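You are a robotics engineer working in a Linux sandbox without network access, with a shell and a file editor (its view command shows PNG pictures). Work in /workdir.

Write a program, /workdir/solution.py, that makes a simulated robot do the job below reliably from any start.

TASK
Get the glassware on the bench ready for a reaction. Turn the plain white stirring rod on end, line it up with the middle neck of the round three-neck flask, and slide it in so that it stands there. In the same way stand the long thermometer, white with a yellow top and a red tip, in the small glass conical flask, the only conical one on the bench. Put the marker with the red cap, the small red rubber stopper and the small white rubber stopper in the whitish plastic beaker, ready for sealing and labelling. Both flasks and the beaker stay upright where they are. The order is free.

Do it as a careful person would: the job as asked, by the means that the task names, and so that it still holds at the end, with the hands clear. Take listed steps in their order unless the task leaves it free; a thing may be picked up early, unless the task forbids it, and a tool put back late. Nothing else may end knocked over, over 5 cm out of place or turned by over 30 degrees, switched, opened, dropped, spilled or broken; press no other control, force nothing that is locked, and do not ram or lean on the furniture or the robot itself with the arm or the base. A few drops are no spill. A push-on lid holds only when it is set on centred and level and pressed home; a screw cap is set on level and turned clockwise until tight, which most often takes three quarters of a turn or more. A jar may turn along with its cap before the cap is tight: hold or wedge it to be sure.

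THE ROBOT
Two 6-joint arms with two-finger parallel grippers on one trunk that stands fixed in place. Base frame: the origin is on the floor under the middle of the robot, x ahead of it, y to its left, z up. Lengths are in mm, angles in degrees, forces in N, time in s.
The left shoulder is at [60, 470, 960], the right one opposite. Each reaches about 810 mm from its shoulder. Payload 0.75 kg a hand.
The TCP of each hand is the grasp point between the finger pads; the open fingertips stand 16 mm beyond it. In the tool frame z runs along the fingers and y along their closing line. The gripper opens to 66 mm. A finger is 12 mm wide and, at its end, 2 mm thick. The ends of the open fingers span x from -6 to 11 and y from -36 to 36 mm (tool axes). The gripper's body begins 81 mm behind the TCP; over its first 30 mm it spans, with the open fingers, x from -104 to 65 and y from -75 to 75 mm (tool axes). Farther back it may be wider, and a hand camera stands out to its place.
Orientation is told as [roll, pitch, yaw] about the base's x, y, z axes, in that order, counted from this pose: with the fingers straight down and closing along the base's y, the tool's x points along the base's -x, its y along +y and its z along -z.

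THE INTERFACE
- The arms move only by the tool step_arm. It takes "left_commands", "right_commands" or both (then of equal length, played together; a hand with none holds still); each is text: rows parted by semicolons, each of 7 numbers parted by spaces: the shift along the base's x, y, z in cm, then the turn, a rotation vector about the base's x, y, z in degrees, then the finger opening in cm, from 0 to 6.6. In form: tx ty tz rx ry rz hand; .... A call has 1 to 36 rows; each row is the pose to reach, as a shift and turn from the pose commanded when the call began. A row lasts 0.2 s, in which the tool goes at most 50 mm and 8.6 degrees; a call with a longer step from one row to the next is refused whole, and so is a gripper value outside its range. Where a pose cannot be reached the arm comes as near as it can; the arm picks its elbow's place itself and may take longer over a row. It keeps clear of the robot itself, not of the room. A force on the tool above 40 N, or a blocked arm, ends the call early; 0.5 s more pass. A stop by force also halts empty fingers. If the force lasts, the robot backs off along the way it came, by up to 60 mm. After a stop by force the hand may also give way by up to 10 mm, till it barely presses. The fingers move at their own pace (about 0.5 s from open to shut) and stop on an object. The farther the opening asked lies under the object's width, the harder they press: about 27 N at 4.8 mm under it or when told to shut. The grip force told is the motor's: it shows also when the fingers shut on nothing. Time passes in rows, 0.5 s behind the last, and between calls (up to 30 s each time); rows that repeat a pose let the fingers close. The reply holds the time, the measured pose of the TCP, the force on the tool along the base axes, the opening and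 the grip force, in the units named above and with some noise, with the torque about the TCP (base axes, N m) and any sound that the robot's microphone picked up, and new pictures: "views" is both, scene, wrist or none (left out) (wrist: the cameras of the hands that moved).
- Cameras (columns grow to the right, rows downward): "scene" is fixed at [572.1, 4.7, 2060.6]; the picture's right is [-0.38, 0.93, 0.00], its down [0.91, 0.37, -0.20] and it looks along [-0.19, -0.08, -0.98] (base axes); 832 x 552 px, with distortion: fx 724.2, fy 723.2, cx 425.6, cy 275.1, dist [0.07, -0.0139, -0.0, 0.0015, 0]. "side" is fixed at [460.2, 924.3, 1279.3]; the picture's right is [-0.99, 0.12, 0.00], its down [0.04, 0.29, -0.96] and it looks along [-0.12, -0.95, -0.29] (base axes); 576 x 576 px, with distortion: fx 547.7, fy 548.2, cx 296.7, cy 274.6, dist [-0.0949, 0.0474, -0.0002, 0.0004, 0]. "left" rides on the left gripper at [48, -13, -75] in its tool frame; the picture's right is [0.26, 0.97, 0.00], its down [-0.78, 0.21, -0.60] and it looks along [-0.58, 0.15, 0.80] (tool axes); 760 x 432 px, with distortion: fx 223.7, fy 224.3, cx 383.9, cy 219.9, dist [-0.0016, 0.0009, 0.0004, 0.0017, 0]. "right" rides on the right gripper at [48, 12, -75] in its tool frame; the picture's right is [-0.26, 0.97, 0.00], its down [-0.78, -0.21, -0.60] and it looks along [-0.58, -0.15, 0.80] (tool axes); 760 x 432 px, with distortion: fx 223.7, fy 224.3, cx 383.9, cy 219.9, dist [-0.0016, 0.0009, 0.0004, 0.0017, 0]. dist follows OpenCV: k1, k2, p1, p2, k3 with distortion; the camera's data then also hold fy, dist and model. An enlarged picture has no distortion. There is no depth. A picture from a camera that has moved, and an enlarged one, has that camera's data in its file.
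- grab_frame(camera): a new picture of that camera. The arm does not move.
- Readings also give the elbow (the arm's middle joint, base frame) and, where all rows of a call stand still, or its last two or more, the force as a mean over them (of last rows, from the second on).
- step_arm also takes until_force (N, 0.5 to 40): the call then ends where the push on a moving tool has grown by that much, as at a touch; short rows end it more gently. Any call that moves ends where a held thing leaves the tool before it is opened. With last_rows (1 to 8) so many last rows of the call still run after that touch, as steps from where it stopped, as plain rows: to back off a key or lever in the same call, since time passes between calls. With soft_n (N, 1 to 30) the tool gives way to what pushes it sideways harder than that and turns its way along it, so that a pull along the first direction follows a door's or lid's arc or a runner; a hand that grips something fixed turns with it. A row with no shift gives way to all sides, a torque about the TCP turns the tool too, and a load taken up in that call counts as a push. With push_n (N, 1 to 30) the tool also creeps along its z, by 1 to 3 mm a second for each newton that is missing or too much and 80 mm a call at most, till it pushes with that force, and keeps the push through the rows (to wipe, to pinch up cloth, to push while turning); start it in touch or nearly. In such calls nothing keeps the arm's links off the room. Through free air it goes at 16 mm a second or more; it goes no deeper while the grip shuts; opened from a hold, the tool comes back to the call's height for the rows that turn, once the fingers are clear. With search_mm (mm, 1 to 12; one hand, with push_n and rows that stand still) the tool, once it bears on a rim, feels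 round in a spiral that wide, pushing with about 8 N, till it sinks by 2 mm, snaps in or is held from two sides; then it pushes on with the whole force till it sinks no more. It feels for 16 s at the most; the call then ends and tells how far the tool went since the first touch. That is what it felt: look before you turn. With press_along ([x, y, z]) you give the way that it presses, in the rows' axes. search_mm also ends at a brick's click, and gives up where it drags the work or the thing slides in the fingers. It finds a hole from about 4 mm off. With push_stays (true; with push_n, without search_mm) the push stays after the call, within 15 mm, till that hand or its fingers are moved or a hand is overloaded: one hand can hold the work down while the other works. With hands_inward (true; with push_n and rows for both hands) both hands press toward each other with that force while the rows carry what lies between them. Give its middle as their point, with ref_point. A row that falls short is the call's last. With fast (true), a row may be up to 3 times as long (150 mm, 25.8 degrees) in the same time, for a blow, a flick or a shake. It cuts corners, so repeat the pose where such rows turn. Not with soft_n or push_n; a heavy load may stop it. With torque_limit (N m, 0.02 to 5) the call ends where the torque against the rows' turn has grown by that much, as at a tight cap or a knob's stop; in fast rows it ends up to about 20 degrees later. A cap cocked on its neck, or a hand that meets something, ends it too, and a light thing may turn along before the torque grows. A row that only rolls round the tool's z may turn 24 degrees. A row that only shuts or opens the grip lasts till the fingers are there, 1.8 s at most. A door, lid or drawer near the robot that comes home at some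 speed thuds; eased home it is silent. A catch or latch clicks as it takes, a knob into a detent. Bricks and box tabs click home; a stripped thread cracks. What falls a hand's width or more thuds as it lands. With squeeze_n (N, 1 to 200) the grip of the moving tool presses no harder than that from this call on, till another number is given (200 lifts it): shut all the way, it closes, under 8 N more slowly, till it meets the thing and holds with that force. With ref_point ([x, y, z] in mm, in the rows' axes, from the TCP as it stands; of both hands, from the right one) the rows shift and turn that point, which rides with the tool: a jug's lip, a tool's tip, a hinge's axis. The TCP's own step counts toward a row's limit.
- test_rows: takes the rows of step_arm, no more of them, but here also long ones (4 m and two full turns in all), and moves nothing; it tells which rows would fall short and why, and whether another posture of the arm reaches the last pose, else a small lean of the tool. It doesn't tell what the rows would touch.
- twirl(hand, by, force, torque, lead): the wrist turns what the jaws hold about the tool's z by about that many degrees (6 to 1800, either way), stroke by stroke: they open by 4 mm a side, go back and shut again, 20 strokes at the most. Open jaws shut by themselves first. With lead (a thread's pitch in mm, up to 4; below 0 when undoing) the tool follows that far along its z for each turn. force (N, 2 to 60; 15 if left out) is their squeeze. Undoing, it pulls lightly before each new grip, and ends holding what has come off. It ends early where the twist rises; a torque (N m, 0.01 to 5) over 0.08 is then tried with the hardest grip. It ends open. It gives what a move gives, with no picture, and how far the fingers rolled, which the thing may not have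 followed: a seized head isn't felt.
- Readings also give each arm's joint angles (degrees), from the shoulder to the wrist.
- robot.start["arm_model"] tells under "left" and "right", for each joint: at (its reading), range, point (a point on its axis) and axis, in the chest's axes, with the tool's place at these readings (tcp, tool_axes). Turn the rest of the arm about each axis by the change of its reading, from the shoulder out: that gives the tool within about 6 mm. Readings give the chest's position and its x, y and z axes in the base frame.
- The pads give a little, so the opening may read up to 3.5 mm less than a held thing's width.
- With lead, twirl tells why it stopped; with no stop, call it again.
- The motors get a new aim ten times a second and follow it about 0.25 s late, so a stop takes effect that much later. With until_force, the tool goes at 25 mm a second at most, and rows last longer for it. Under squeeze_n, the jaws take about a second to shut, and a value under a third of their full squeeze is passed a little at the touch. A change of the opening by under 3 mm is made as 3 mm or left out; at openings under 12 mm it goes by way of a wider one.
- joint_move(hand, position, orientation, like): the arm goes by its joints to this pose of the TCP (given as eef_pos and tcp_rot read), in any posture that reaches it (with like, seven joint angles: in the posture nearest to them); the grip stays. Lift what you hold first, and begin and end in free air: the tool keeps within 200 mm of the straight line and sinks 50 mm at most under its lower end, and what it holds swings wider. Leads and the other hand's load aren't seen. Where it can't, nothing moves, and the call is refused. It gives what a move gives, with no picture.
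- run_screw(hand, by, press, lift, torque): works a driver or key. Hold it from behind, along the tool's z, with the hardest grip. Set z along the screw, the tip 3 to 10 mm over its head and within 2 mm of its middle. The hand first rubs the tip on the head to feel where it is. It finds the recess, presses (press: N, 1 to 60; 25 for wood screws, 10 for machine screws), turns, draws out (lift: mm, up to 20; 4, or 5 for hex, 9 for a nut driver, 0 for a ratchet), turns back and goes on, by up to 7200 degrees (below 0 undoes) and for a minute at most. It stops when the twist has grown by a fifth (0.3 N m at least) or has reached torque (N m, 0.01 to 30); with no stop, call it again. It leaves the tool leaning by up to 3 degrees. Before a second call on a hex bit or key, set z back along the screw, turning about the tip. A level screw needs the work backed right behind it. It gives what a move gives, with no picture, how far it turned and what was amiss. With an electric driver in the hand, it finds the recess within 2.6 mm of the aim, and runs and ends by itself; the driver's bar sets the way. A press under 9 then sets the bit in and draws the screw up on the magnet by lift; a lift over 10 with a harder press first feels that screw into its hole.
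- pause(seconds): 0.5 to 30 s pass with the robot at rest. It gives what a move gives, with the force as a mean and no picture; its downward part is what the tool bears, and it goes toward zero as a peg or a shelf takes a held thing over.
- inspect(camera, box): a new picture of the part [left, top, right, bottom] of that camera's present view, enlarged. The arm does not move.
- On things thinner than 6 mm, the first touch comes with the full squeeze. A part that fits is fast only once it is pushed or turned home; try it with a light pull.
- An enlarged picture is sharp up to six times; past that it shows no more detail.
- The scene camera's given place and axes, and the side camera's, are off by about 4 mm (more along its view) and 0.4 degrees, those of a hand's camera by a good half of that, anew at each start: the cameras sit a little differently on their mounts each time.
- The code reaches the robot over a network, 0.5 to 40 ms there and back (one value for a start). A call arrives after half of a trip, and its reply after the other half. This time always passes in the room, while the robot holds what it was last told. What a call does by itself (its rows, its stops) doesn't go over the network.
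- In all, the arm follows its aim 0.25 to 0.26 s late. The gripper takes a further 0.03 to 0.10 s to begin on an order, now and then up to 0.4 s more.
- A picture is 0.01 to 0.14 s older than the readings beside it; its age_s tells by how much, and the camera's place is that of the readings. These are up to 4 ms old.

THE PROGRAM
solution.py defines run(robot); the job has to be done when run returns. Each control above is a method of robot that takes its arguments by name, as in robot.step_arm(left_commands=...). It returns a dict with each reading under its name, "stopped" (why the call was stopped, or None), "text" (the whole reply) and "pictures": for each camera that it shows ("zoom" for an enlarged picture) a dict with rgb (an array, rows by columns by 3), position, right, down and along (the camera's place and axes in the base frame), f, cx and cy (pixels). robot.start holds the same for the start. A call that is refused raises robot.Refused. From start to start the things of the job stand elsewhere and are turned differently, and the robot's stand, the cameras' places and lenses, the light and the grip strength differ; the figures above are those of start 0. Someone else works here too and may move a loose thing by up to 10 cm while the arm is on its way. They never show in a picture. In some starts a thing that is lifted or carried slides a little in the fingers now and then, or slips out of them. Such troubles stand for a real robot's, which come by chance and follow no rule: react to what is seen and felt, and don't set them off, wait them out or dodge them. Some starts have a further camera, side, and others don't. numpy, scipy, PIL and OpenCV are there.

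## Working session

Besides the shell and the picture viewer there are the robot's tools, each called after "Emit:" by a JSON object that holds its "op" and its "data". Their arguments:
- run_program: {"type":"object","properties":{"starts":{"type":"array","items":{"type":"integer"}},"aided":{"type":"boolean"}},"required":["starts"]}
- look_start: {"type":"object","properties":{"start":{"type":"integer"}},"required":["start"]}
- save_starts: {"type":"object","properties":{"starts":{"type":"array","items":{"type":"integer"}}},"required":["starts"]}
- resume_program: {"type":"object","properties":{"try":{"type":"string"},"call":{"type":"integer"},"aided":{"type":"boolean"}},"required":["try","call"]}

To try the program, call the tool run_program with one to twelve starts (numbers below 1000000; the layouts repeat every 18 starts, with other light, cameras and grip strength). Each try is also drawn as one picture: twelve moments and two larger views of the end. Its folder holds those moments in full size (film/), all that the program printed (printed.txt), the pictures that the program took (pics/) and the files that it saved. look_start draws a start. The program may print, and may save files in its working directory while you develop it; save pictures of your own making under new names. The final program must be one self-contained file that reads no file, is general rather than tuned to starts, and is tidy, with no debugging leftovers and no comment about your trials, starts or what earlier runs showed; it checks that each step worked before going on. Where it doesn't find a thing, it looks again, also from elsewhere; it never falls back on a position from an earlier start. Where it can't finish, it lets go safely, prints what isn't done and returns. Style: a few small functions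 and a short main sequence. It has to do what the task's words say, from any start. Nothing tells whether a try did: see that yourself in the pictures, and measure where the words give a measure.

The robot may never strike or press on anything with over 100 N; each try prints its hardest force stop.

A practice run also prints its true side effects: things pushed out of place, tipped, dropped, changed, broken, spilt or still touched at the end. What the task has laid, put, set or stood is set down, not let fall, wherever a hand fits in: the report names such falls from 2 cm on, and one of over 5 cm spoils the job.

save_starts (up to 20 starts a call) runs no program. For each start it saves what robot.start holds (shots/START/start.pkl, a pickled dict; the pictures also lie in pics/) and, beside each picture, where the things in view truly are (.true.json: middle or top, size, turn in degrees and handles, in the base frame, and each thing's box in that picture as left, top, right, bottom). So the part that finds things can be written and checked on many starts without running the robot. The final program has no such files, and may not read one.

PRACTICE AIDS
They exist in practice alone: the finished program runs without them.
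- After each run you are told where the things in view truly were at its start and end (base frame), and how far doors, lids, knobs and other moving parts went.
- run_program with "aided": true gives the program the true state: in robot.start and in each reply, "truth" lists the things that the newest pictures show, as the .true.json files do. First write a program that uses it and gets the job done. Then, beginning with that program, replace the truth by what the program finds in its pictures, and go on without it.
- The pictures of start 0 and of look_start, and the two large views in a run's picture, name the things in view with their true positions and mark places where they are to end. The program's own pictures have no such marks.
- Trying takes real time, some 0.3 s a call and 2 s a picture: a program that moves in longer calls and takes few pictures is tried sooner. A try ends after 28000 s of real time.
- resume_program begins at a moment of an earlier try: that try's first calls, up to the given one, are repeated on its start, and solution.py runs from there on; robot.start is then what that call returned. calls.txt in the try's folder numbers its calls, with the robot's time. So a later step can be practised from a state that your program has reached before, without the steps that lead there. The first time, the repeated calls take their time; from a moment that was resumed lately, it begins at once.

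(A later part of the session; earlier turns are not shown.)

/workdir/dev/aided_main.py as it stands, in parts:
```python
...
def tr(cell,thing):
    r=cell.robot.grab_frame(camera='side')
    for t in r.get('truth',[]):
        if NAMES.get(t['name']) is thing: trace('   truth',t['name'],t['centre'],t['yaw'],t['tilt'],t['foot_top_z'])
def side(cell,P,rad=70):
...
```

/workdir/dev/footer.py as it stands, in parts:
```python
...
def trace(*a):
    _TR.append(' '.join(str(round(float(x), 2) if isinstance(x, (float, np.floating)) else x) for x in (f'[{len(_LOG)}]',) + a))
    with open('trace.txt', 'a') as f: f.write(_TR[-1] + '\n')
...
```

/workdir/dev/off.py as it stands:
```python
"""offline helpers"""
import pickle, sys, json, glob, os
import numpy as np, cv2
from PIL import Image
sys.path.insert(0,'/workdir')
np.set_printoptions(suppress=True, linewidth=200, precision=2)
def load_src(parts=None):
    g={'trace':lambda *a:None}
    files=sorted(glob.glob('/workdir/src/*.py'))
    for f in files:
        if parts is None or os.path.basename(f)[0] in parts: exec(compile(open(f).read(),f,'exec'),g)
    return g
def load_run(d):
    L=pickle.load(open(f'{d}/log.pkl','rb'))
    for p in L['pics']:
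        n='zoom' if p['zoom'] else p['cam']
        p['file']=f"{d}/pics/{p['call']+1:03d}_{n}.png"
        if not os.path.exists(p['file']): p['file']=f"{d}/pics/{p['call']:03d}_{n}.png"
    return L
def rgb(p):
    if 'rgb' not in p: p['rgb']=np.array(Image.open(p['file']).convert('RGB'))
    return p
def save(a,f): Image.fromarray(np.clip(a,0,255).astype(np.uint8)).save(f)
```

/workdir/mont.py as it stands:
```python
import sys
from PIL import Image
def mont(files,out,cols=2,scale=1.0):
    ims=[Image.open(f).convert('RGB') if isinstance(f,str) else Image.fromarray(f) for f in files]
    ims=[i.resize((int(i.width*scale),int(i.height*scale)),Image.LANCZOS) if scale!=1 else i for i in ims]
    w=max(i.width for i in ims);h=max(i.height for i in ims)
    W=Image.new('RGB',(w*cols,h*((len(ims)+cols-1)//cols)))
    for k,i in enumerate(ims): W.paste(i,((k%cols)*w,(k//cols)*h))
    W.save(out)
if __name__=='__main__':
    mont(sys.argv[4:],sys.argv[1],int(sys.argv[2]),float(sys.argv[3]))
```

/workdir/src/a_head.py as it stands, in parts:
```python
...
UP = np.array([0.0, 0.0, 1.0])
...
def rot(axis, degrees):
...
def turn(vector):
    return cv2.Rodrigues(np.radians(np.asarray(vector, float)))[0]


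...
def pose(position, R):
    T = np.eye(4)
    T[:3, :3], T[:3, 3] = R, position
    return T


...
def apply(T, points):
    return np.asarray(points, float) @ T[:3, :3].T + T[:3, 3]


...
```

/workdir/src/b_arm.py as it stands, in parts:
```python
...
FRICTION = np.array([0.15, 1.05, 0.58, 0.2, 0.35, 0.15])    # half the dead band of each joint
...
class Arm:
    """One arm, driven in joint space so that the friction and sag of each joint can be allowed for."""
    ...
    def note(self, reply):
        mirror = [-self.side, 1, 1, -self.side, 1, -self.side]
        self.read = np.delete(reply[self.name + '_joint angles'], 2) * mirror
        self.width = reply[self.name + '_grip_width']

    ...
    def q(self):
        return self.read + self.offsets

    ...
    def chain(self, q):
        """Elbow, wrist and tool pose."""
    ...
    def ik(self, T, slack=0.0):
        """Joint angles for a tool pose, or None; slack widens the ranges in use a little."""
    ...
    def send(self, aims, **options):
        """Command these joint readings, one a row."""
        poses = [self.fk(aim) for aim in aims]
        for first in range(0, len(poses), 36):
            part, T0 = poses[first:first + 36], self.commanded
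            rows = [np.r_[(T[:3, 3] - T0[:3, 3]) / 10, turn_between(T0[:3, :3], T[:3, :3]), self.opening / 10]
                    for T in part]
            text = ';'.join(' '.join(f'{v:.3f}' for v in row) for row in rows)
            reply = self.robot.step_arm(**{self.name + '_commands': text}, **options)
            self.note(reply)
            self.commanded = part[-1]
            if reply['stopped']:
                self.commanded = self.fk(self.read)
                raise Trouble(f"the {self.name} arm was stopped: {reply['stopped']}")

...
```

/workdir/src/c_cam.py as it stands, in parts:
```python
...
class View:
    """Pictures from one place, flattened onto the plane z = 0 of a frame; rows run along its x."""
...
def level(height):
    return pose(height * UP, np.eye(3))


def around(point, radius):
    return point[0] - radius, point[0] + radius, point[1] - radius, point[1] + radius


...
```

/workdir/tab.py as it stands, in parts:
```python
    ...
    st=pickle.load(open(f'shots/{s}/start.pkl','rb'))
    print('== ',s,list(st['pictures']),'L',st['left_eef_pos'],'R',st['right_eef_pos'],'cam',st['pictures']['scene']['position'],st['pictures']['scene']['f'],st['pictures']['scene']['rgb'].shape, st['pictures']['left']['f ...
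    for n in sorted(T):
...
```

```bash
cd /workdir && python3 - <<'EOF'
import re
s=open('dev/off.py').read()
a=s.index("    for p in L['pics']:"); b=s.index("    return L")
s=s[:a]+"""    files=sorted((f for f in glob.glob(f'{d}/pics/*.png') if not os.path.basename(f).startswith('000')),key=lambda f:int(os.path.basename(f).split('_')[0]))
    calls=[i+1 for i,c in enumerate(L['log']) if c[0] in ('grab_frame','inspect')]
    L['files']=dict(zip(calls,files))
    for p in L['pics']: p['file']=L['files'].get(p['call'])
"""+s[b:]
open('dev/off.py','w').write(s)
EOF
cat > t8.py <<'EOF'
from dev.off import *
globals().update(load_src('abcdeg'))
L=load_run('runs/005_start2')
P={p['call']:p for p in L['pics']}
scene=P[150]['pose']
tiles=[dict(rgb(P[c]),pose=scene) for c in range(3,9)]
T={t['name']:t for t in L['start']['truth']}
outs=[]
for n,z in (('red septum',895),('white septum',895),('plastic beaker',974),('conical flask',1003),('clean three-neck flask',1007),('red marker',887)):
    c=np.array(T[n]['centre']);V=View(tiles,level(z),around(c,66))
    im=cv2.resize(V.rgb,None,fx=2,fy=2,interpolation=cv2.INTER_CUBIC).clip(0,255).astype(np.uint8).copy()
    cv2.drawMarker(im,(220,220),(0,255,0),cv2.MARKER_CROSS,14,1)
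    outs.append(im[:440,:440])
save(np.vstack([np.hstack(outs[:3]),np.hstack(outs[3:])]),'v/a.png')
print(scene[:3,3],P[3]['pose'][:3,3])
EOF
python3 t8.py
```

```text
[ 604.48   37.85 2042.27] [ 612.    40.6 2048.3]
```

View /workdir/v/a.png

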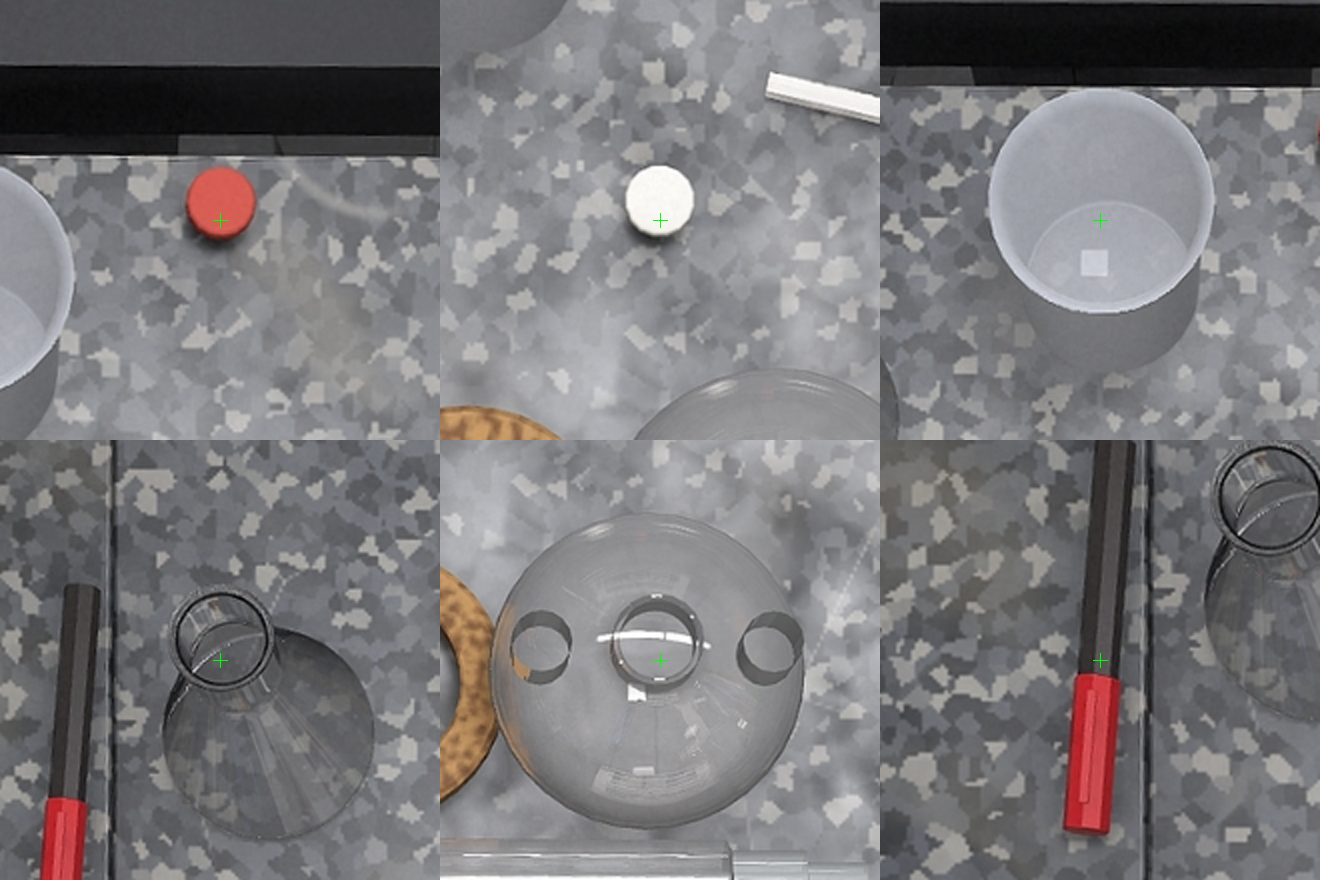

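```bash
cd /workdir && cat > t9.py <<'EOF'
from dev.off import *
for s in range(18):
    d=pickle.load(open(f'shots/{s}/start.pkl','rb'))
    print(s,d['chest position'],np.round(d['chest axes'],3).tolist()[0], d['arm_model']['left']['joints'][0]['point'] if 'joints' in d['arm_model']['left'] else '', list(d['pictures']))
print(d['arm_model']['left'])
L=load_run('runs/005_start2')
print(L['start']['chest position'],[c[2]['chest position'] for c in L['log'][::40] if 'chest position' in c[2]])
print(open('runs/005_start2/trace.txt').read().split('calibrated')[1].split('cost')[0])
print(open('runs/005_start0/trace.txt').read().split('calibrated')[1].split('cost')[0])
EOF
python3 t9.py
```

```text
0 [0.1, 0.0, 960.0] [1.0, 0.0, 0.0]  ['scene', 'right', 'left', 'side']
1 [0.0, -0.3, 960.1] [1.0, 0.0, 0.0]  ['scene', 'right', 'left', 'side']
2 [-0.0, 0.2, 959.9] [1.0, -0.0, 0.0]  ['scene', 'right', 'left', 'side']
3 [-0.1, 0.1, 959.9] [1.0, 0.0, 0.0]  ['scene', 'right', 'left', 'side']
4 [-0.0, -0.0, 959.8] [1.0, 0.0, 0.0]  ['scene', 'right', 'left', 'side']
5 [0.1, -0.2, 960.2] [1.0, 0.0, 0.0]  ['scene', 'right', 'left', 'side']
6 [0.0, 0.1, 960.0] [1.0, 0.0, 0.0]  ['scene', 'right', 'left', 'side']
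7 [0.0, 0.0, 959.9] [1.0, 0.0, 0.0]  ['scene', 'right', 'left', 'side']
8 [0.0, 0.1, 959.9] [1.0, 0.0, 0.0]  ['scene', 'right', 'left', 'side']
9 [-0.0, -0.1, 960.2] [1.0, 0.0, 0.0]  ['scene', 'right', 'left', 'side']
10 [0.1, 0.0, 959.9] [1.0, 0.0, 0.0]  ['scene', 'right', 'left', 'side']
11 [0.2, -0.1, 960.1] [1.0, 0.0, 0.0]  ['scene', 'right', 'left', 'side']
12 [0.2, -0.1, 959.9] [1.0, 0.0, 0.0]  ['scene', 'right', 'left', 'side']
13 [-0.1, -0.1, 960.1] [1.0, 0.0, 0.0]  ['scene', 'right', 'left', 'side']
14 [-0.0, 0.2, 959.9] [1.0, 0.0, 0.0]  ['scene', 'right', 'left', 'side']
15 [0.1, 0.1, 960.0] [1.0, 0.0, 0.0]  ['scene', 'right', 'left', 'side']
16 [-0.1, -0.1, 960.1] [1.0, 0.0, 0.0]  ['scene', 'right', 'left', 'side']
17 [0.0, 0.0, 960.0] [1.0, 0.0, 0.0]  ['scene', 'right', 'left', 'side']
{'at': [59.54, 14.99, 0.0, 43.0, 0.03, 122.71, 59.45], 'range': [[-175.0, 175.0], [-104.0, 70.0], [0.0, 0.0], [2.0, 178.0], [-175.0, 175.0], [-105.0, 126.0], [-175.0, 175.0]], 'point': [[60.0, 470.0, -48.0], [60.0, 470.0, 0.0], [60.0, 470.0, 0.0], [128.5, 353.5, 274.4], [214.5, 207.3, 380.4], [257.5, 134.2, 433.4], [256.8, 135.3, 328.6]], 'axis': [[0.0, 0.0, -1.0], [0.862, 0.5069, 0.0], [0.0, 0.0, 0.0], [0.862, 0.5069, 0.0], [-0.4299, 0.731, -0.53], [0.8621, 0.5067, -0.0004], [0.0066, -0.0104, 0.9999]], 'slides': [False, False, False, False, False, False, False], 'tcp': [256.2, 136.3, 233.6], 'tool_axes': [[-1.0, 0.001, 0.0058], [0.0011, 0.9999, 0.0104], [-0.0058, 0.0104, -0.9999]]}
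[-0.0, 0.2, 959.9] [[-0.0, 0.2, 959.9], [-0.0, 0.2, 959.9], [-0.0, 0.2, 959.9], [-0.0, 0.2, 959.9], [-0.0, 0.2, 959.9]]
 14 [80, 80, 80, 80, 80, 80, 80, 80, 80, 80, 80, 80, 80, 80] 0.42 [-2.57 -4.99  8.31 -0.24 -0.2   0.15 -0.39  0.13  0.01  0.72  1.42  1.35 -0.08  0.1   5.05 -0.25 -0.25 -0.12 -0.33  0.1  -0.01  0.56  2.69 -3.41  1.16 -0.82  3.69 -0.03  0.09  0.02]
[44] 
 14 [80, 80, 80, 52, 80, 80, 43, 80, 80, 80, 80, 80, 80, 80] 0.4 [ 2.3   5.83 -0.74  0.19  0.44  0.2  -0.44  0.26 -0.36  1.28 -1.58  3.21  1.2  -1.99 -2.87 -0.15  0.14  0.13 -0.41  0.24 -0.45  0.94 -0.91 -0.65  2.87 -0.28  0.38  0.05  0.1   0.04]
[47] 
```

```bash
cd /workdir && cat > t8.py <<'EOF'
from dev.off import *
from mont import mont
L=load_run('runs/005_start2')
P={p['call']:p for p in L['pics']}
mont([P[c]['file'] for c in (53,58,63,72,125,139,181,191,237,246)],'v/a.png',2,0.9)
mont([P[c]['file'] for c in (148,149,202,203,207,215,219,223,258,259,263,279)],'v/b.png',3,0.65)
EOF
python3 t8.py
```

```text
(no output)
```

View /workdir/v/a.png

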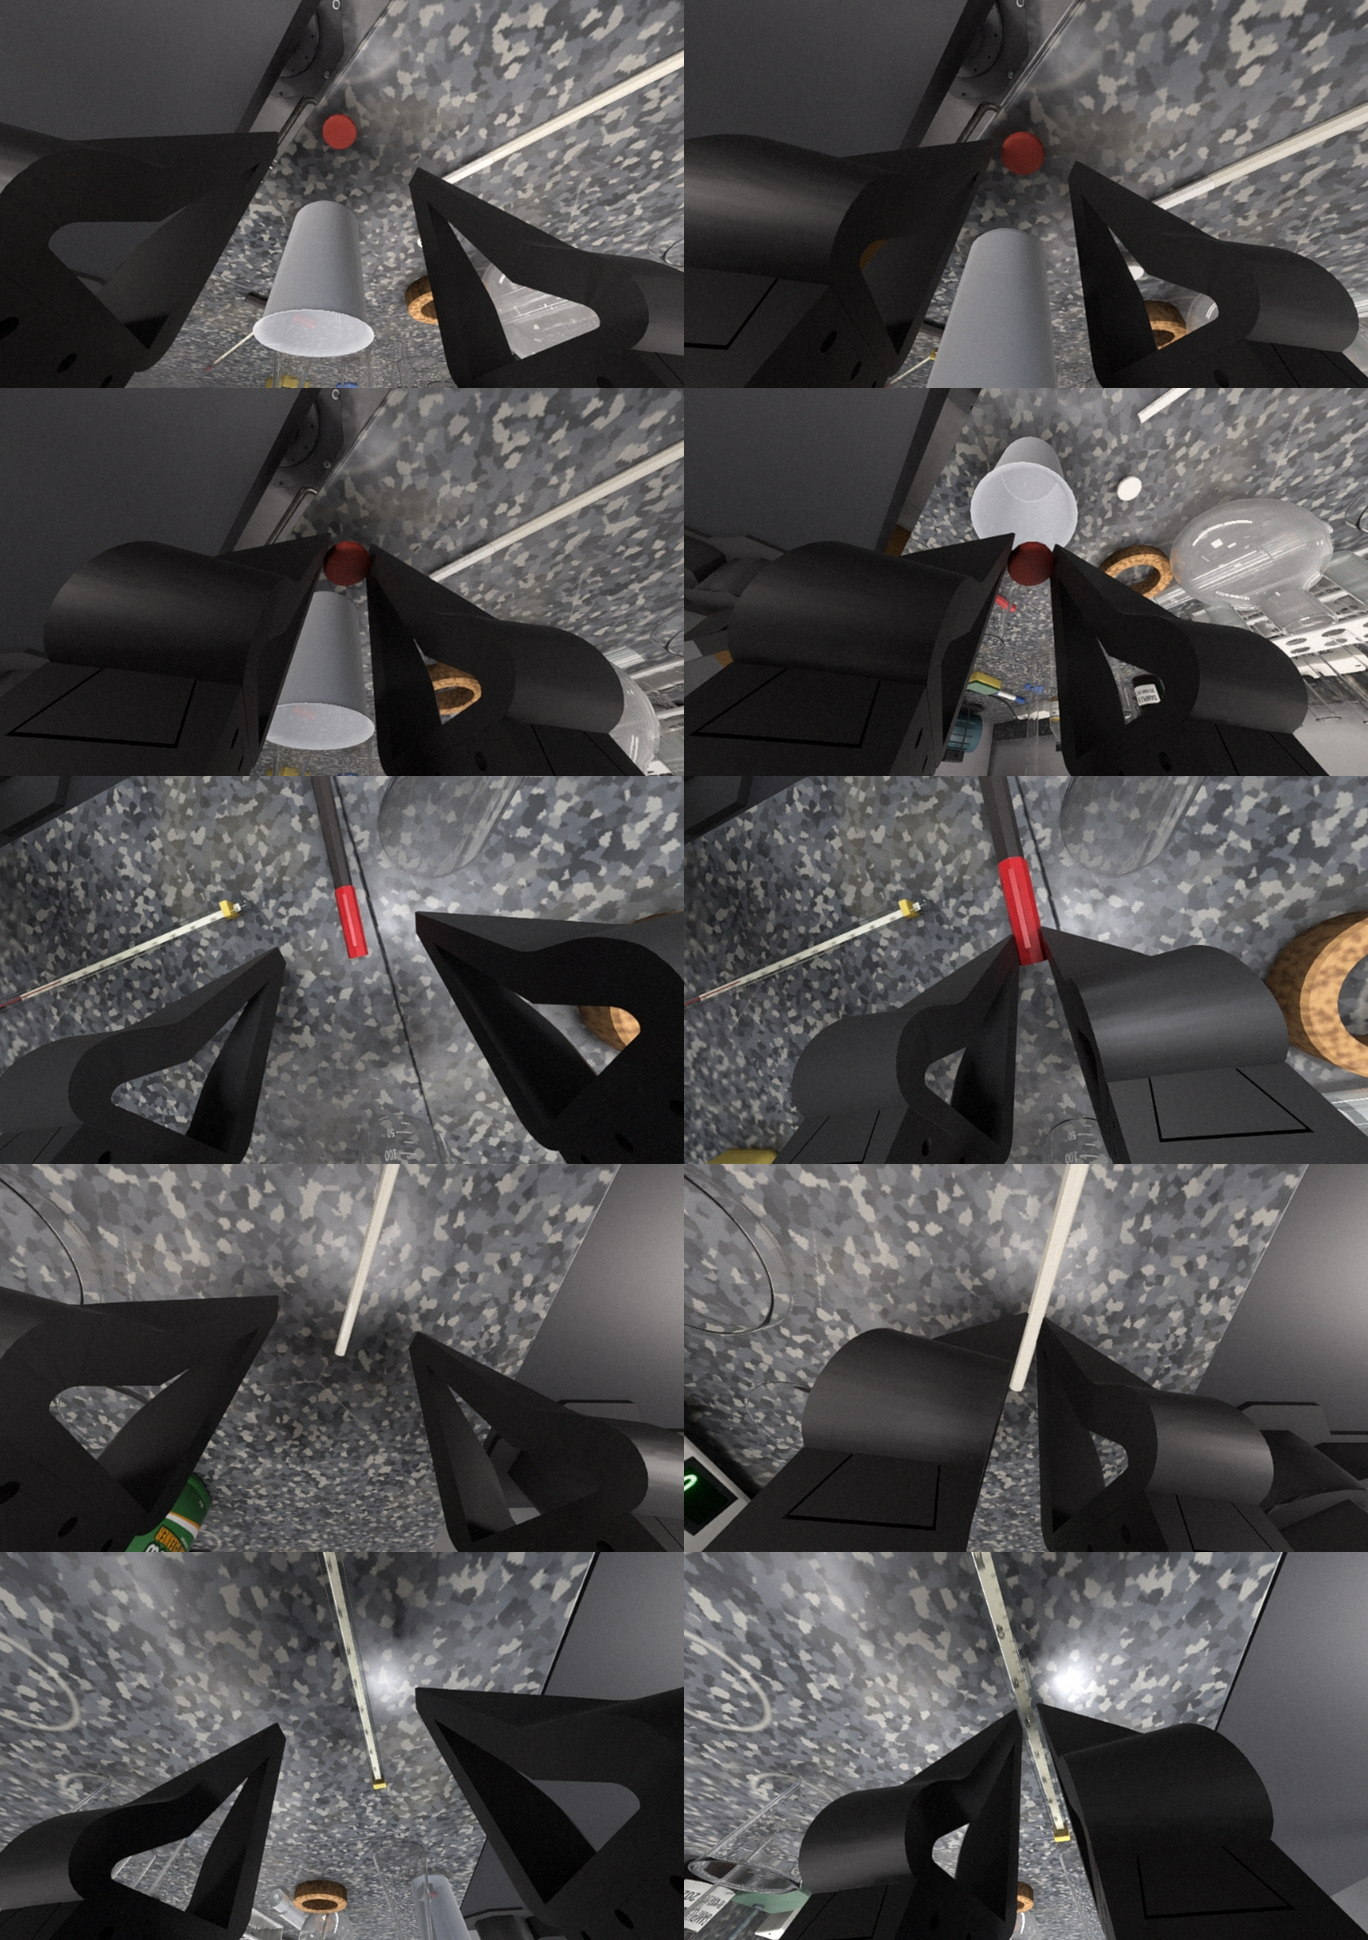

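View /workdir/v/b.png

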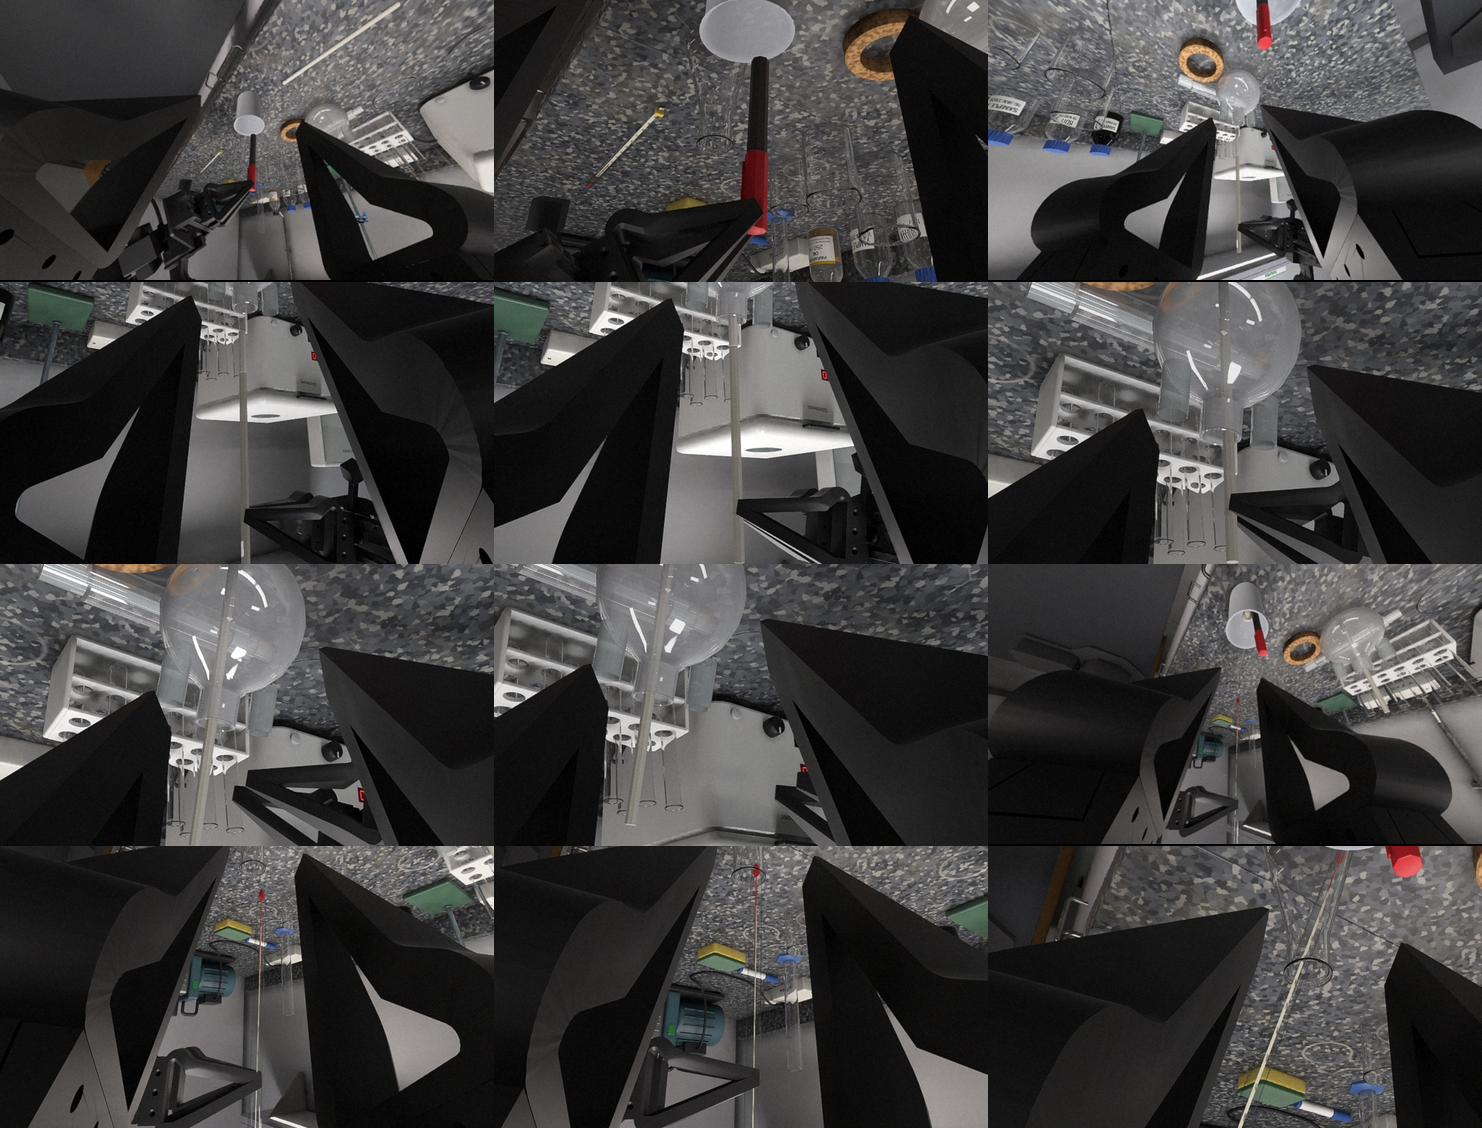

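```bash
cd /workdir && cat > t8.py <<'EOF'
from dev.off import *
from mont import mont
L=load_run('runs/005_start2')
F=L['files']
print([c for c in F if c>200])
mont([F[c] for c in (213,217,221,225,204,216,220,224,260,264,272,280)],'v/a.png',4,0.5)
for i in range(213,226):
    c=L['log'][i]
    if c[0]=='step_arm': print(i+1,c[2]['left_eef_pos'],c[2]['left_wrist_force'],c[2]['left_grip_width'],c[2]['text'][-150:].replace('\n',' '))
    elif 'truth' in c[2]: print(i+1,[(t['centre'],t['tilt']) for t in c[2]['truth'] if 'three' in t['name']])
EOF
python3 t8.py
```

```text
[202, 203, 204, 205, 207, 208, 209, 211, 212, 213, 215, 216, 217, 219, 220, 221, 223, 224, 225, 237, 241, 243, 246, 247, 258, 259, 260, 261, 263, 264, 265, 267, 268, 269, 271, 272, 273, 275, 276, 277, 279, 280, 281, 286]
214 [472.9, 107.5, 1059.3] [2.2, -1.0, 0.5] 6.2  allow a turn about the tool's z of: [50.0, -290.0] chest position: [-0.0, 0.2, 959.9] chest axes: [[1.0, 0.0, 0.0], [0.0, 1.0, 0.0], [0.0, 0.0, 1.0]]
215 [([476.0, 89.0, 943.0], 5)]
216 [([476.0, 89.0, 943.0], 5)]
217 [([476.0, 89.0, 943.0], 5)]
218 [472.9, 107.6, 1059.4] [2.8, -2.0, -0.9] 26.2  allow a turn about the tool's z of: [50.0, -290.0] chest position: [-0.0, 0.2, 959.9] chest axes: [[1.0, 0.0, 0.0], [0.0, 1.0, 0.0], [0.0, 0.0, 1.0]]
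219 [([484.0, 87.0, 942.0], 14)]
220 [([484.0, 87.0, 942.0], 14)]
221 [([484.0, 87.0, 942.0], 13)]
222 [452.8, 172.9, 1068.8] [3.4, 0.7, -3.6] 26.2 the tool's z of: [50.0, -290.0] chest position: [-0.0, 0.2, 959.9] chest axes: [[1.0, 0.0, 0.0], [0.0, 1.0, 0.0], [0.0, 0.0, 1.0]] heard: click, click
223 [([484.0, 87.0, 942.0], 14)]
224 [([484.0, 87.0, 942.0], 14)]
225 [([484.0, 87.0, 942.0], 14)]
226 [314.3, 307.5, 1245.5] [1.8, -2.9, -9.1] 26.2 allow a turn about the tool's z of: [100.0, -240.0] chest position: [-0.0, 0.2, 959.9] chest axes: [[1.0, 0.0, 0.0], [0.0, 1.0, 0.0], [0.0, 0.0, 1.0]]
```

View /workdir/v/a.png

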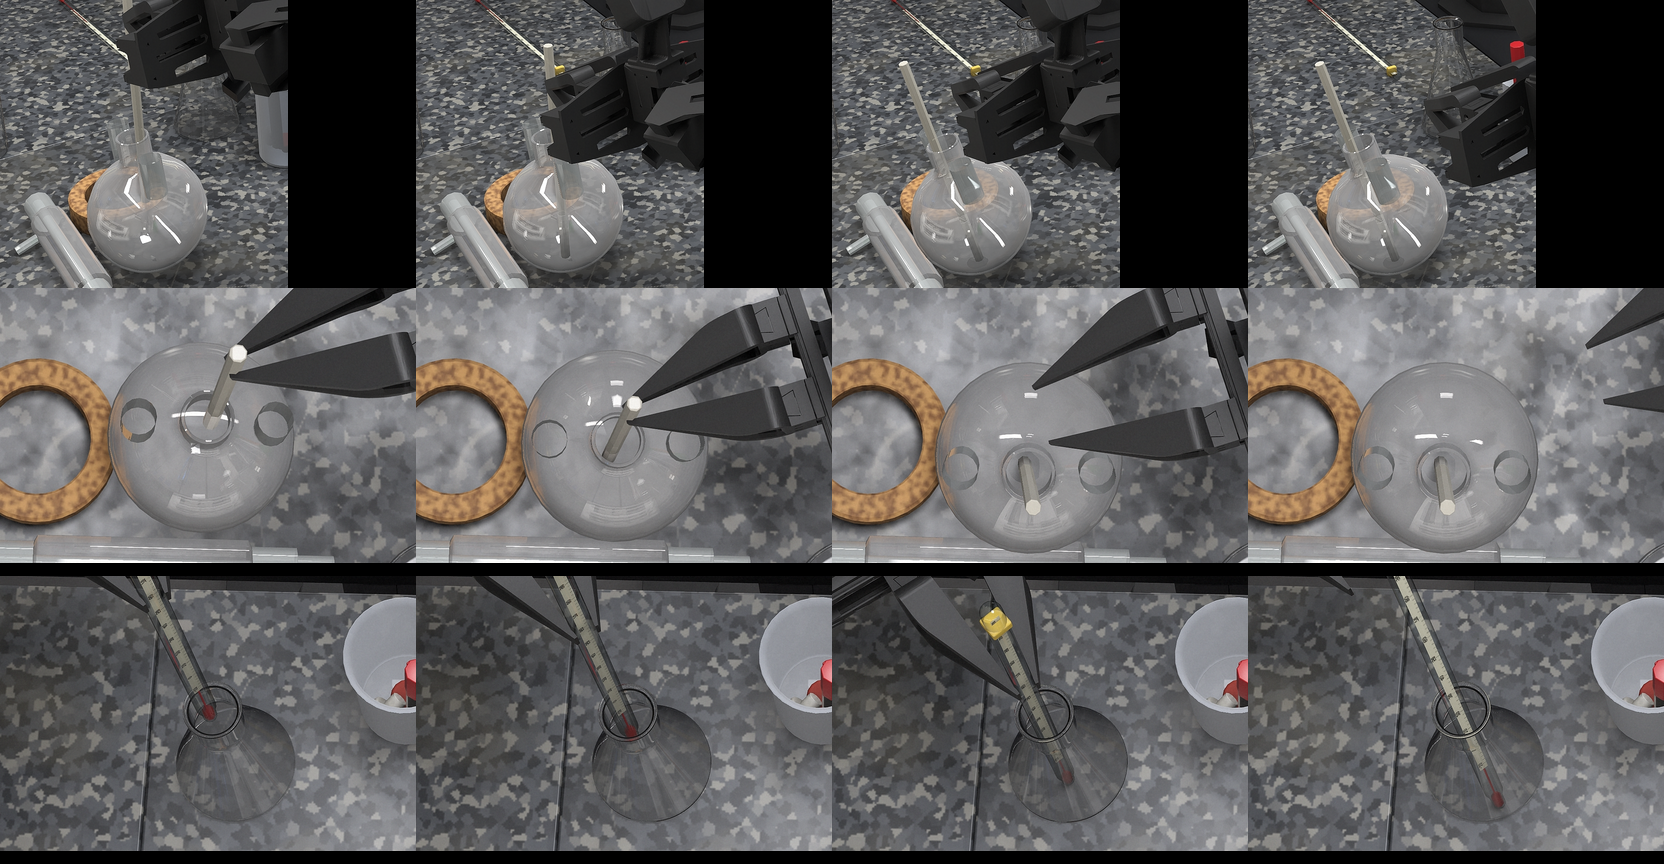

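```bash
cd /workdir && cat > t8.py <<'EOF'
from dev.off import *
L=load_run('runs/005_start2')
for i in list(range(200,218))+[285]:
    c=L['log'][i]
    if c[0]=='step_arm': print(i+1,c[2]['left_eef_pos'],c[2]['left_wrist_force'],c[2]['left_grip_width'],c[2]['text'].split('[0.0, 0.0, 1.0]]')[-1].replace('\n',' '))
    elif 'truth' in c[2]: print(i+1,[(t['centre'],t['tilt'],t['yaw'],t['foot_top_z']) for t in c[2]['truth'] if 'three' in t['name'] or 'rod' in t['name']])
print([t for t in L['start']['truth'] if 'three' in t['name'] or 'conical' in t['name']])
print([(i+1,c[2]['text'].split('heard:')[1]) for i,c in enumerate(L['log']) if 'heard:' in c[2].get('text','')])
print(L['log'][213][2]['text'])
EOF
python3 t8.py
```

```text
201 [473.5, 107.3, 1210.5] [0.2, -1.4, 0.4] 6.2 
202 [([476.0, 90.0, 1135.0], 90, 15.0, [1032.0, 1237.0]), ([470.0, 90.0, 943.0], 0, -90.0, [880.0, 1007.0])]
203 [([476.0, 90.0, 1135.0], 90, 15.0, [1032.0, 1237.0]), ([470.0, 90.0, 943.0], 0, -90.0, [880.0, 1007.0])]
204 [([476.0, 90.0, 1135.0], 90, 15.0, [1032.0, 1237.0]), ([470.0, 90.0, 943.0], 0, -90.0, [880.0, 1007.0])]
205 [([476.0, 90.0, 1135.0], 90, 15.0, [1032.0, 1237.0]), ([470.0, 90.0, 943.0], 0, -90.0, [880.0, 1007.0])]
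206 [473.3, 107.5, 1167.6] [4.5, -0.7, 1.2] 6.2 
207 [([476.0, 90.0, 1092.0], 91, 16.0, [990.0, 1195.0]), ([477.0, 90.0, 943.0], 6, -90.0, [875.0, 1012.0])]
208 [([476.0, 90.0, 1092.0], 91, 16.0, [990.0, 1195.0]), ([477.0, 90.0, 943.0], 6, -90.0, [875.0, 1012.0])]
209 [([476.0, 90.0, 1092.0], 91, 16.0, [990.0, 1195.0]), ([477.0, 90.0, 943.0], 6, -90.0, [875.0, 1012.0])]
210 [473.0, 107.1, 1118.3] [-4.6, 1.7, -5.0] 6.2 
211 [([475.0, 89.0, 1044.0], 91, 16.0, [942.0, 1147.0]), ([476.0, 89.0, 943.0], 5, -90.0, [875.0, 1012.0])]
212 [([475.0, 89.0, 1044.0], 91, 16.0, [942.0, 1147.0]), ([476.0, 89.0, 943.0], 5, -90.0, [875.0, 1012.0])]
213 [([475.0, 89.0, 1044.0], 91, 16.0, [942.0, 1147.0]), ([476.0, 89.0, 943.0], 5, -90.0, [875.0, 1012.0])]
214 [472.9, 107.5, 1059.3] [2.2, -1.0, 0.5] 6.2 
215 [([476.0, 89.0, 987.0], 91, 16.0, [884.0, 1089.0]), ([476.0, 89.0, 943.0], 5, -90.0, [875.0, 1012.0])]
216 [([476.0, 89.0, 987.0], 91, 16.0, [884.0, 1089.0]), ([476.0, 89.0, 943.0], 5, -90.0, [875.0, 1012.0])]
217 [([476.0, 89.0, 987.0], 91, 16.0, [884.0, 1089.0]), ([476.0, 89.0, 943.0], 5, -90.0, [875.0, 1012.0])]
218 [472.9, 107.6, 1059.4] [2.8, -2.0, -0.9] 26.2 
286 [([500.0, 85.0, 983.0], 85, 17.0, [881.0, 1084.0]), ([484.0, 87.0, 942.0], 14, -90.0, [867.0, 1018.0])]
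[{'name': 'clean three-neck flask', 'centre': [470.0, 90.0, 943.0], 'size': [102.0, 102.0, 127.0], 'yaw': -90.0, 'tilt': 0, 'foot_top_z': [880.0, 1007.0]}, {'name': 'conical flask', 'centre': [330.0, -101.0, 942.0], 'size': [71.0, 71.0, 123.0], 'yaw': -83.0, 'tilt': 0, 'foot_top_z': [880.0, 1003.0]}]
[(1, ' click, click, click, click'), (9, ' click, click'), (18, ' click, click'), (19, ' click, click'), (23, ' click, click, click, click'), (36, ' click, click, click, click'), (41, ' click, click'), (45, ' click, click'), (62, ' click, click'), (65, ' click, click'), (82, ' click, click, click, click'), (86, ' click, click'), (117, ' click, click'), (142, ' click, click'), (146, ' click, click'), (147, ' click, click'), (172, ' click, click'), (175, ' click, click, click, click'), (185, ' click, click'), (190, ' click, click'), (193, ' click, click'), (196, ' click, click'), (198, ' click, click'), (222, ' click, click'), (228, ' click, click'), (230, ' click, click, click, click'), (262, ' click, click'), (274, ' click, click'), (283, ' click, click')]
time: 464.6
left_eef_pos: [472.9, 107.5, 1059.3]
left_tcp_rot: [-8.8, -80.2, -62.1]
left_wrist_force: [2.2, -1.0, 0.5]
left_torque: [0.11, -0.04, 0.0]
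left_grip_width: 6.2
left_gripper_force: 33.0
left_joint angles: [26.8, 13.5, 0.0, 105.3, 105.7, 45.5, -119.7]
left_elbow: [173.8, 412.1, 1237.9]
right_eef_pos: [301.4, -14.9, 1123.1]
right_tcp_rot: [-6.5, -35.0, 48.2]
right_wrist_force: [1.0, 2.9, 0.2]
right_torque: [0.09, -0.06, 0.0]
right_grip_width: 32.3
right_gripper_force: 0.1
right_joint angles: [68.9, 11.1, 0.0, 70.7, -19.3, 68.2, 25.1]
right_elbow: [101.9, -362.1, 1243.0]
left joints allow a turn about the tool's z of: [50.0, -290.0]
chest position: [-0.0, 0.2, 959.9]
chest axes: [[1.0, 0.0, 0.0], [0.0, 1.0, 0.0], [0.0, 0.0, 1.0]]
```

View /workdir/runs/005_start2/film.png

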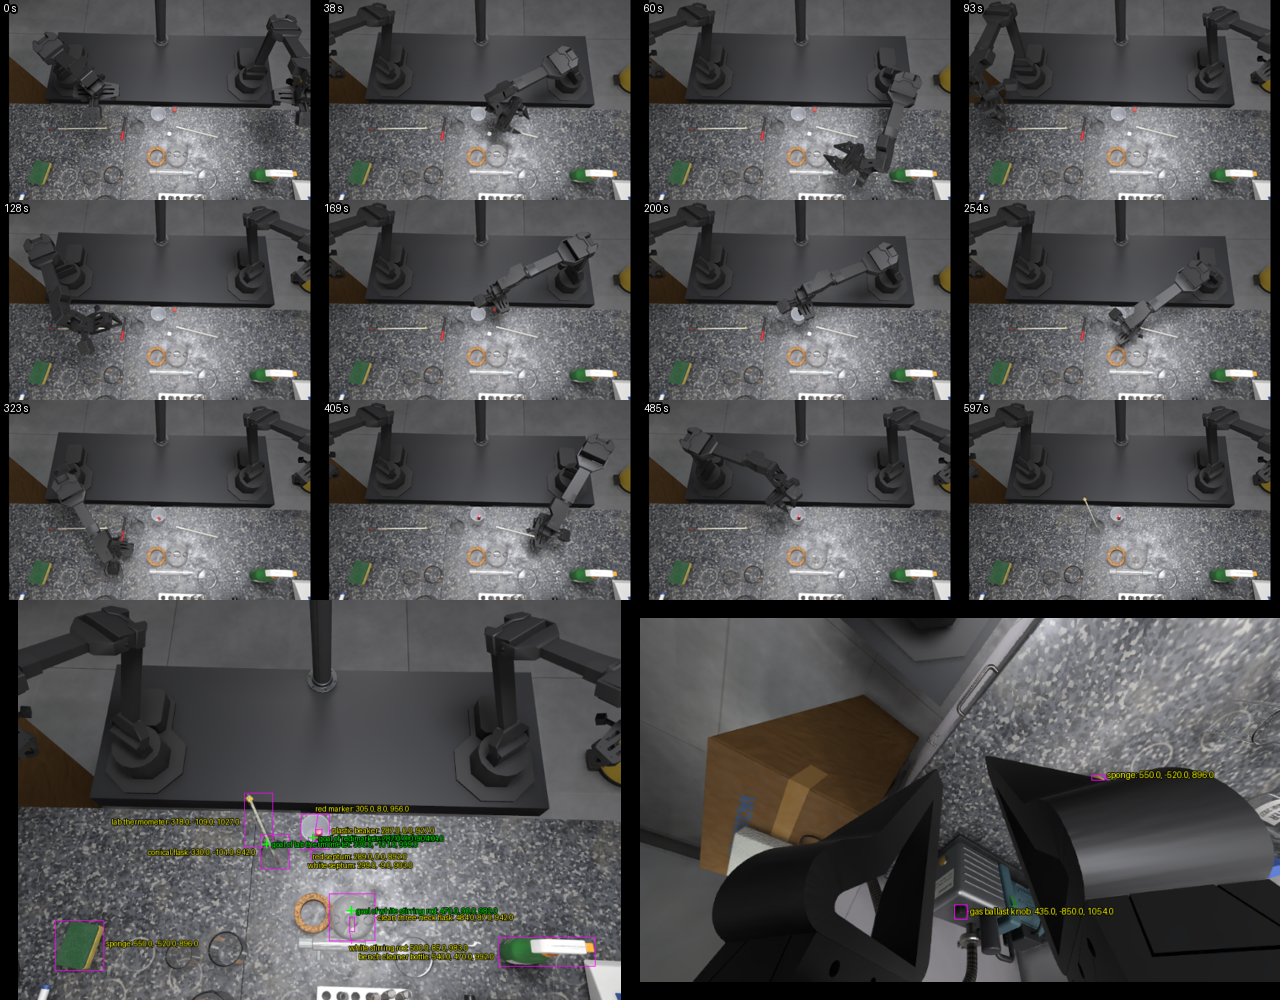

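```bash
cd /workdir && cat > t10.py <<'EOF'
from dev.off import *
globals().update(load_src('abcdeg'))
class R: pass
def series(run,name):
    L=load_run(run); r=R(); r.start=dict(L['start'],pictures=pickle.load(open('shots/0/start.pkl','rb'))['pictures'])
    arm=Arm(r,name); T=arm.commanded; out=[]
    prev=arm.read.copy()
    for i,(n,k,rep) in enumerate(L['log']):
        if n!='step_arm' or name+'_commands' not in k: continue
        rows=np.array([[float(v) for v in x.split()] for x in k[name+'_commands'].split(';')])
        Ts=[pose(T[:3,3]+10*x[:3],turn(x[3:6])@T[:3,:3]) for x in rows]
        T=Ts[-1]; arm.note(rep)
        if rep['stopped']: break
        if len(rows)<36 and len(rows)>4: out.append((i+1,Ts[-2],T,arm.read.copy(),arm.read-prev))
        prev=arm.read.copy()
    return arm,out,r.start
def gravity(arm,q):
    # torque-like features per joint
    el,wr,T=arm.chain(q); waist=rot('z',q[0]); Rf=waist@rot('y',q[1]+q[2])
    axes=[UP,waist[:,1],waist[:,1],Rf[:,2],(Rf@rot('z',q[3]))[:,1],T[:3,2]]
    pts=[arm.shoulder,arm.shoulder,el,wr,wr,wr]
    tq=lambda j,p: np.cross(p-pts[j],-UP)@axes[j]/1000
    hand=apply(T,[0,0,-120]); 
    return np.array([[tq(j,el) if j==1 else 0,tq(j,wr) if j in(1,2) else 0,tq(j,hand), np.cross(T[:3,0],-UP)@axes[j]*0.01] for j in range(6)])
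data=[]
for run in ('runs/005_start0','runs/005_start2'):
    for name in ('left','right'):
        arm,out,st=series(run,name); data.append((arm,out)); print(run,name,len(out),st[name+'_tcp_rot'],st[name+'_eef_pos'],arm.commanded[:3,3])
def res(x,show=False):
    e=[]
    for k,(arm,out) in enumerate(data):
        E=x[6*k:6*k+6]; g=x[24:48].reshape(6,4); fr=x[48:54]
        for i,Tl,Tm,read,moved in out:
            f=lambda T: arm.ik(pose(T[:3,3]+E[:3],T[:3,:3]@turn(E[3:])),slack=20)
            ql,qm=f(Tl),f(Tm)
            way=np.sign(ql-qm)*(np.abs(ql-qm)>0.9*FRICTION)*(np.abs(moved)>0.3)
            r=(read-ql+way*fr-(gravity(arm,read)*g).sum(1))*np.abs(way)
            e.append(r)
            if show and np.abs(r).max()>0.45: print(k,i,r,moved)
    e=np.array(e)
    if show: print('rms',np.sqrt((e**2).sum(0)/(e!=0).sum(0)))
    return np.r_[e.ravel(),x[24:48]*0.003]
x0=np.r_[np.zeros(48),FRICTION]
fit=least_squares(res,x0,loss='soft_l1',f_scale=0.2,max_nfev=8)
print(fit.x[:24].reshape(4,6)); print(fit.x[24:48].reshape(6,4)); print(fit.x[48:]); res(fit.x,True)
EOF
time python3 t10.py
```

```text
runs/005_start0 left 62 [0.6, 0.3, 0.0] [262.8, 124.1, 1193.9] [ 262.97  124.04 1193.79]
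runs/005_start0 right 30 [-0.1, 0.4, -0.1] [300.7, -469.9, 1158.0] [ 300.51 -469.91 1157.8 ]
runs/005_start2 left 74 [0.0, 0.4, 0.1] [300.9, 469.7, 1191.8] [ 301.12  469.58 1191.92]
runs/005_start2 right 58 [-0.5, 0.2, 0.0] [298.0, -191.9, 1194.4] [ 298.01 -191.79 1194.55]
[[-1.75  2.9   7.92  0.99 -0.69  0.04]
 [-0.88  0.16  3.81 -0.03 -0.79  0.1 ]
 [-1.86  0.02  2.75  0.03 -0.7   0.  ]
 [-1.73 -2.05  5.52 -0.78 -0.63 -0.01]]
[[-0.   -0.    0.    0.  ]
 [ 2.74 -3.26  4.89 -3.38]
 [-0.    1.5  -0.14  1.37]
 [-0.    0.    4.04 -5.47]
 [ 0.    0.    2.79 -4.45]
 [ 0.    0.   -0.    0.15]]
[0.08 1.02 0.44 0.14 0.27 0.1 ]
0 1 [ 0.56 -0.07  0.26 -0.   -0.19  0.27] [ 97.6 -53.1  61.4  -1.3 -10.   61.8]
2 116 [-0.59 -0.12 -0.01  0.   -0.03 -0.  ] [19.7 -9.7  6.5 -0.1  6.4  0.2]
3 127 [ 0.   -1.34 -0.33 -0.   -0.18  0.11] [ 0.2  0.5  3.  -0.5 -5.1 -1.8]
3 262 [ 0.    0.36  0.02  0.91  0.11 -0.76] [ 0.1  2.   6.6 -9.3  2.4 12. ]
3 283 [ 0.    0.68 -0.06 -0.    0.01  0.  ] [-66.4  12.1 -26.8  68.9  33.  -78. ]
rms [0.2  0.23 0.15 0.19 0.16 0.18]
real	1m7.049s
user	1m7.618s
sys	0m0.129s
```

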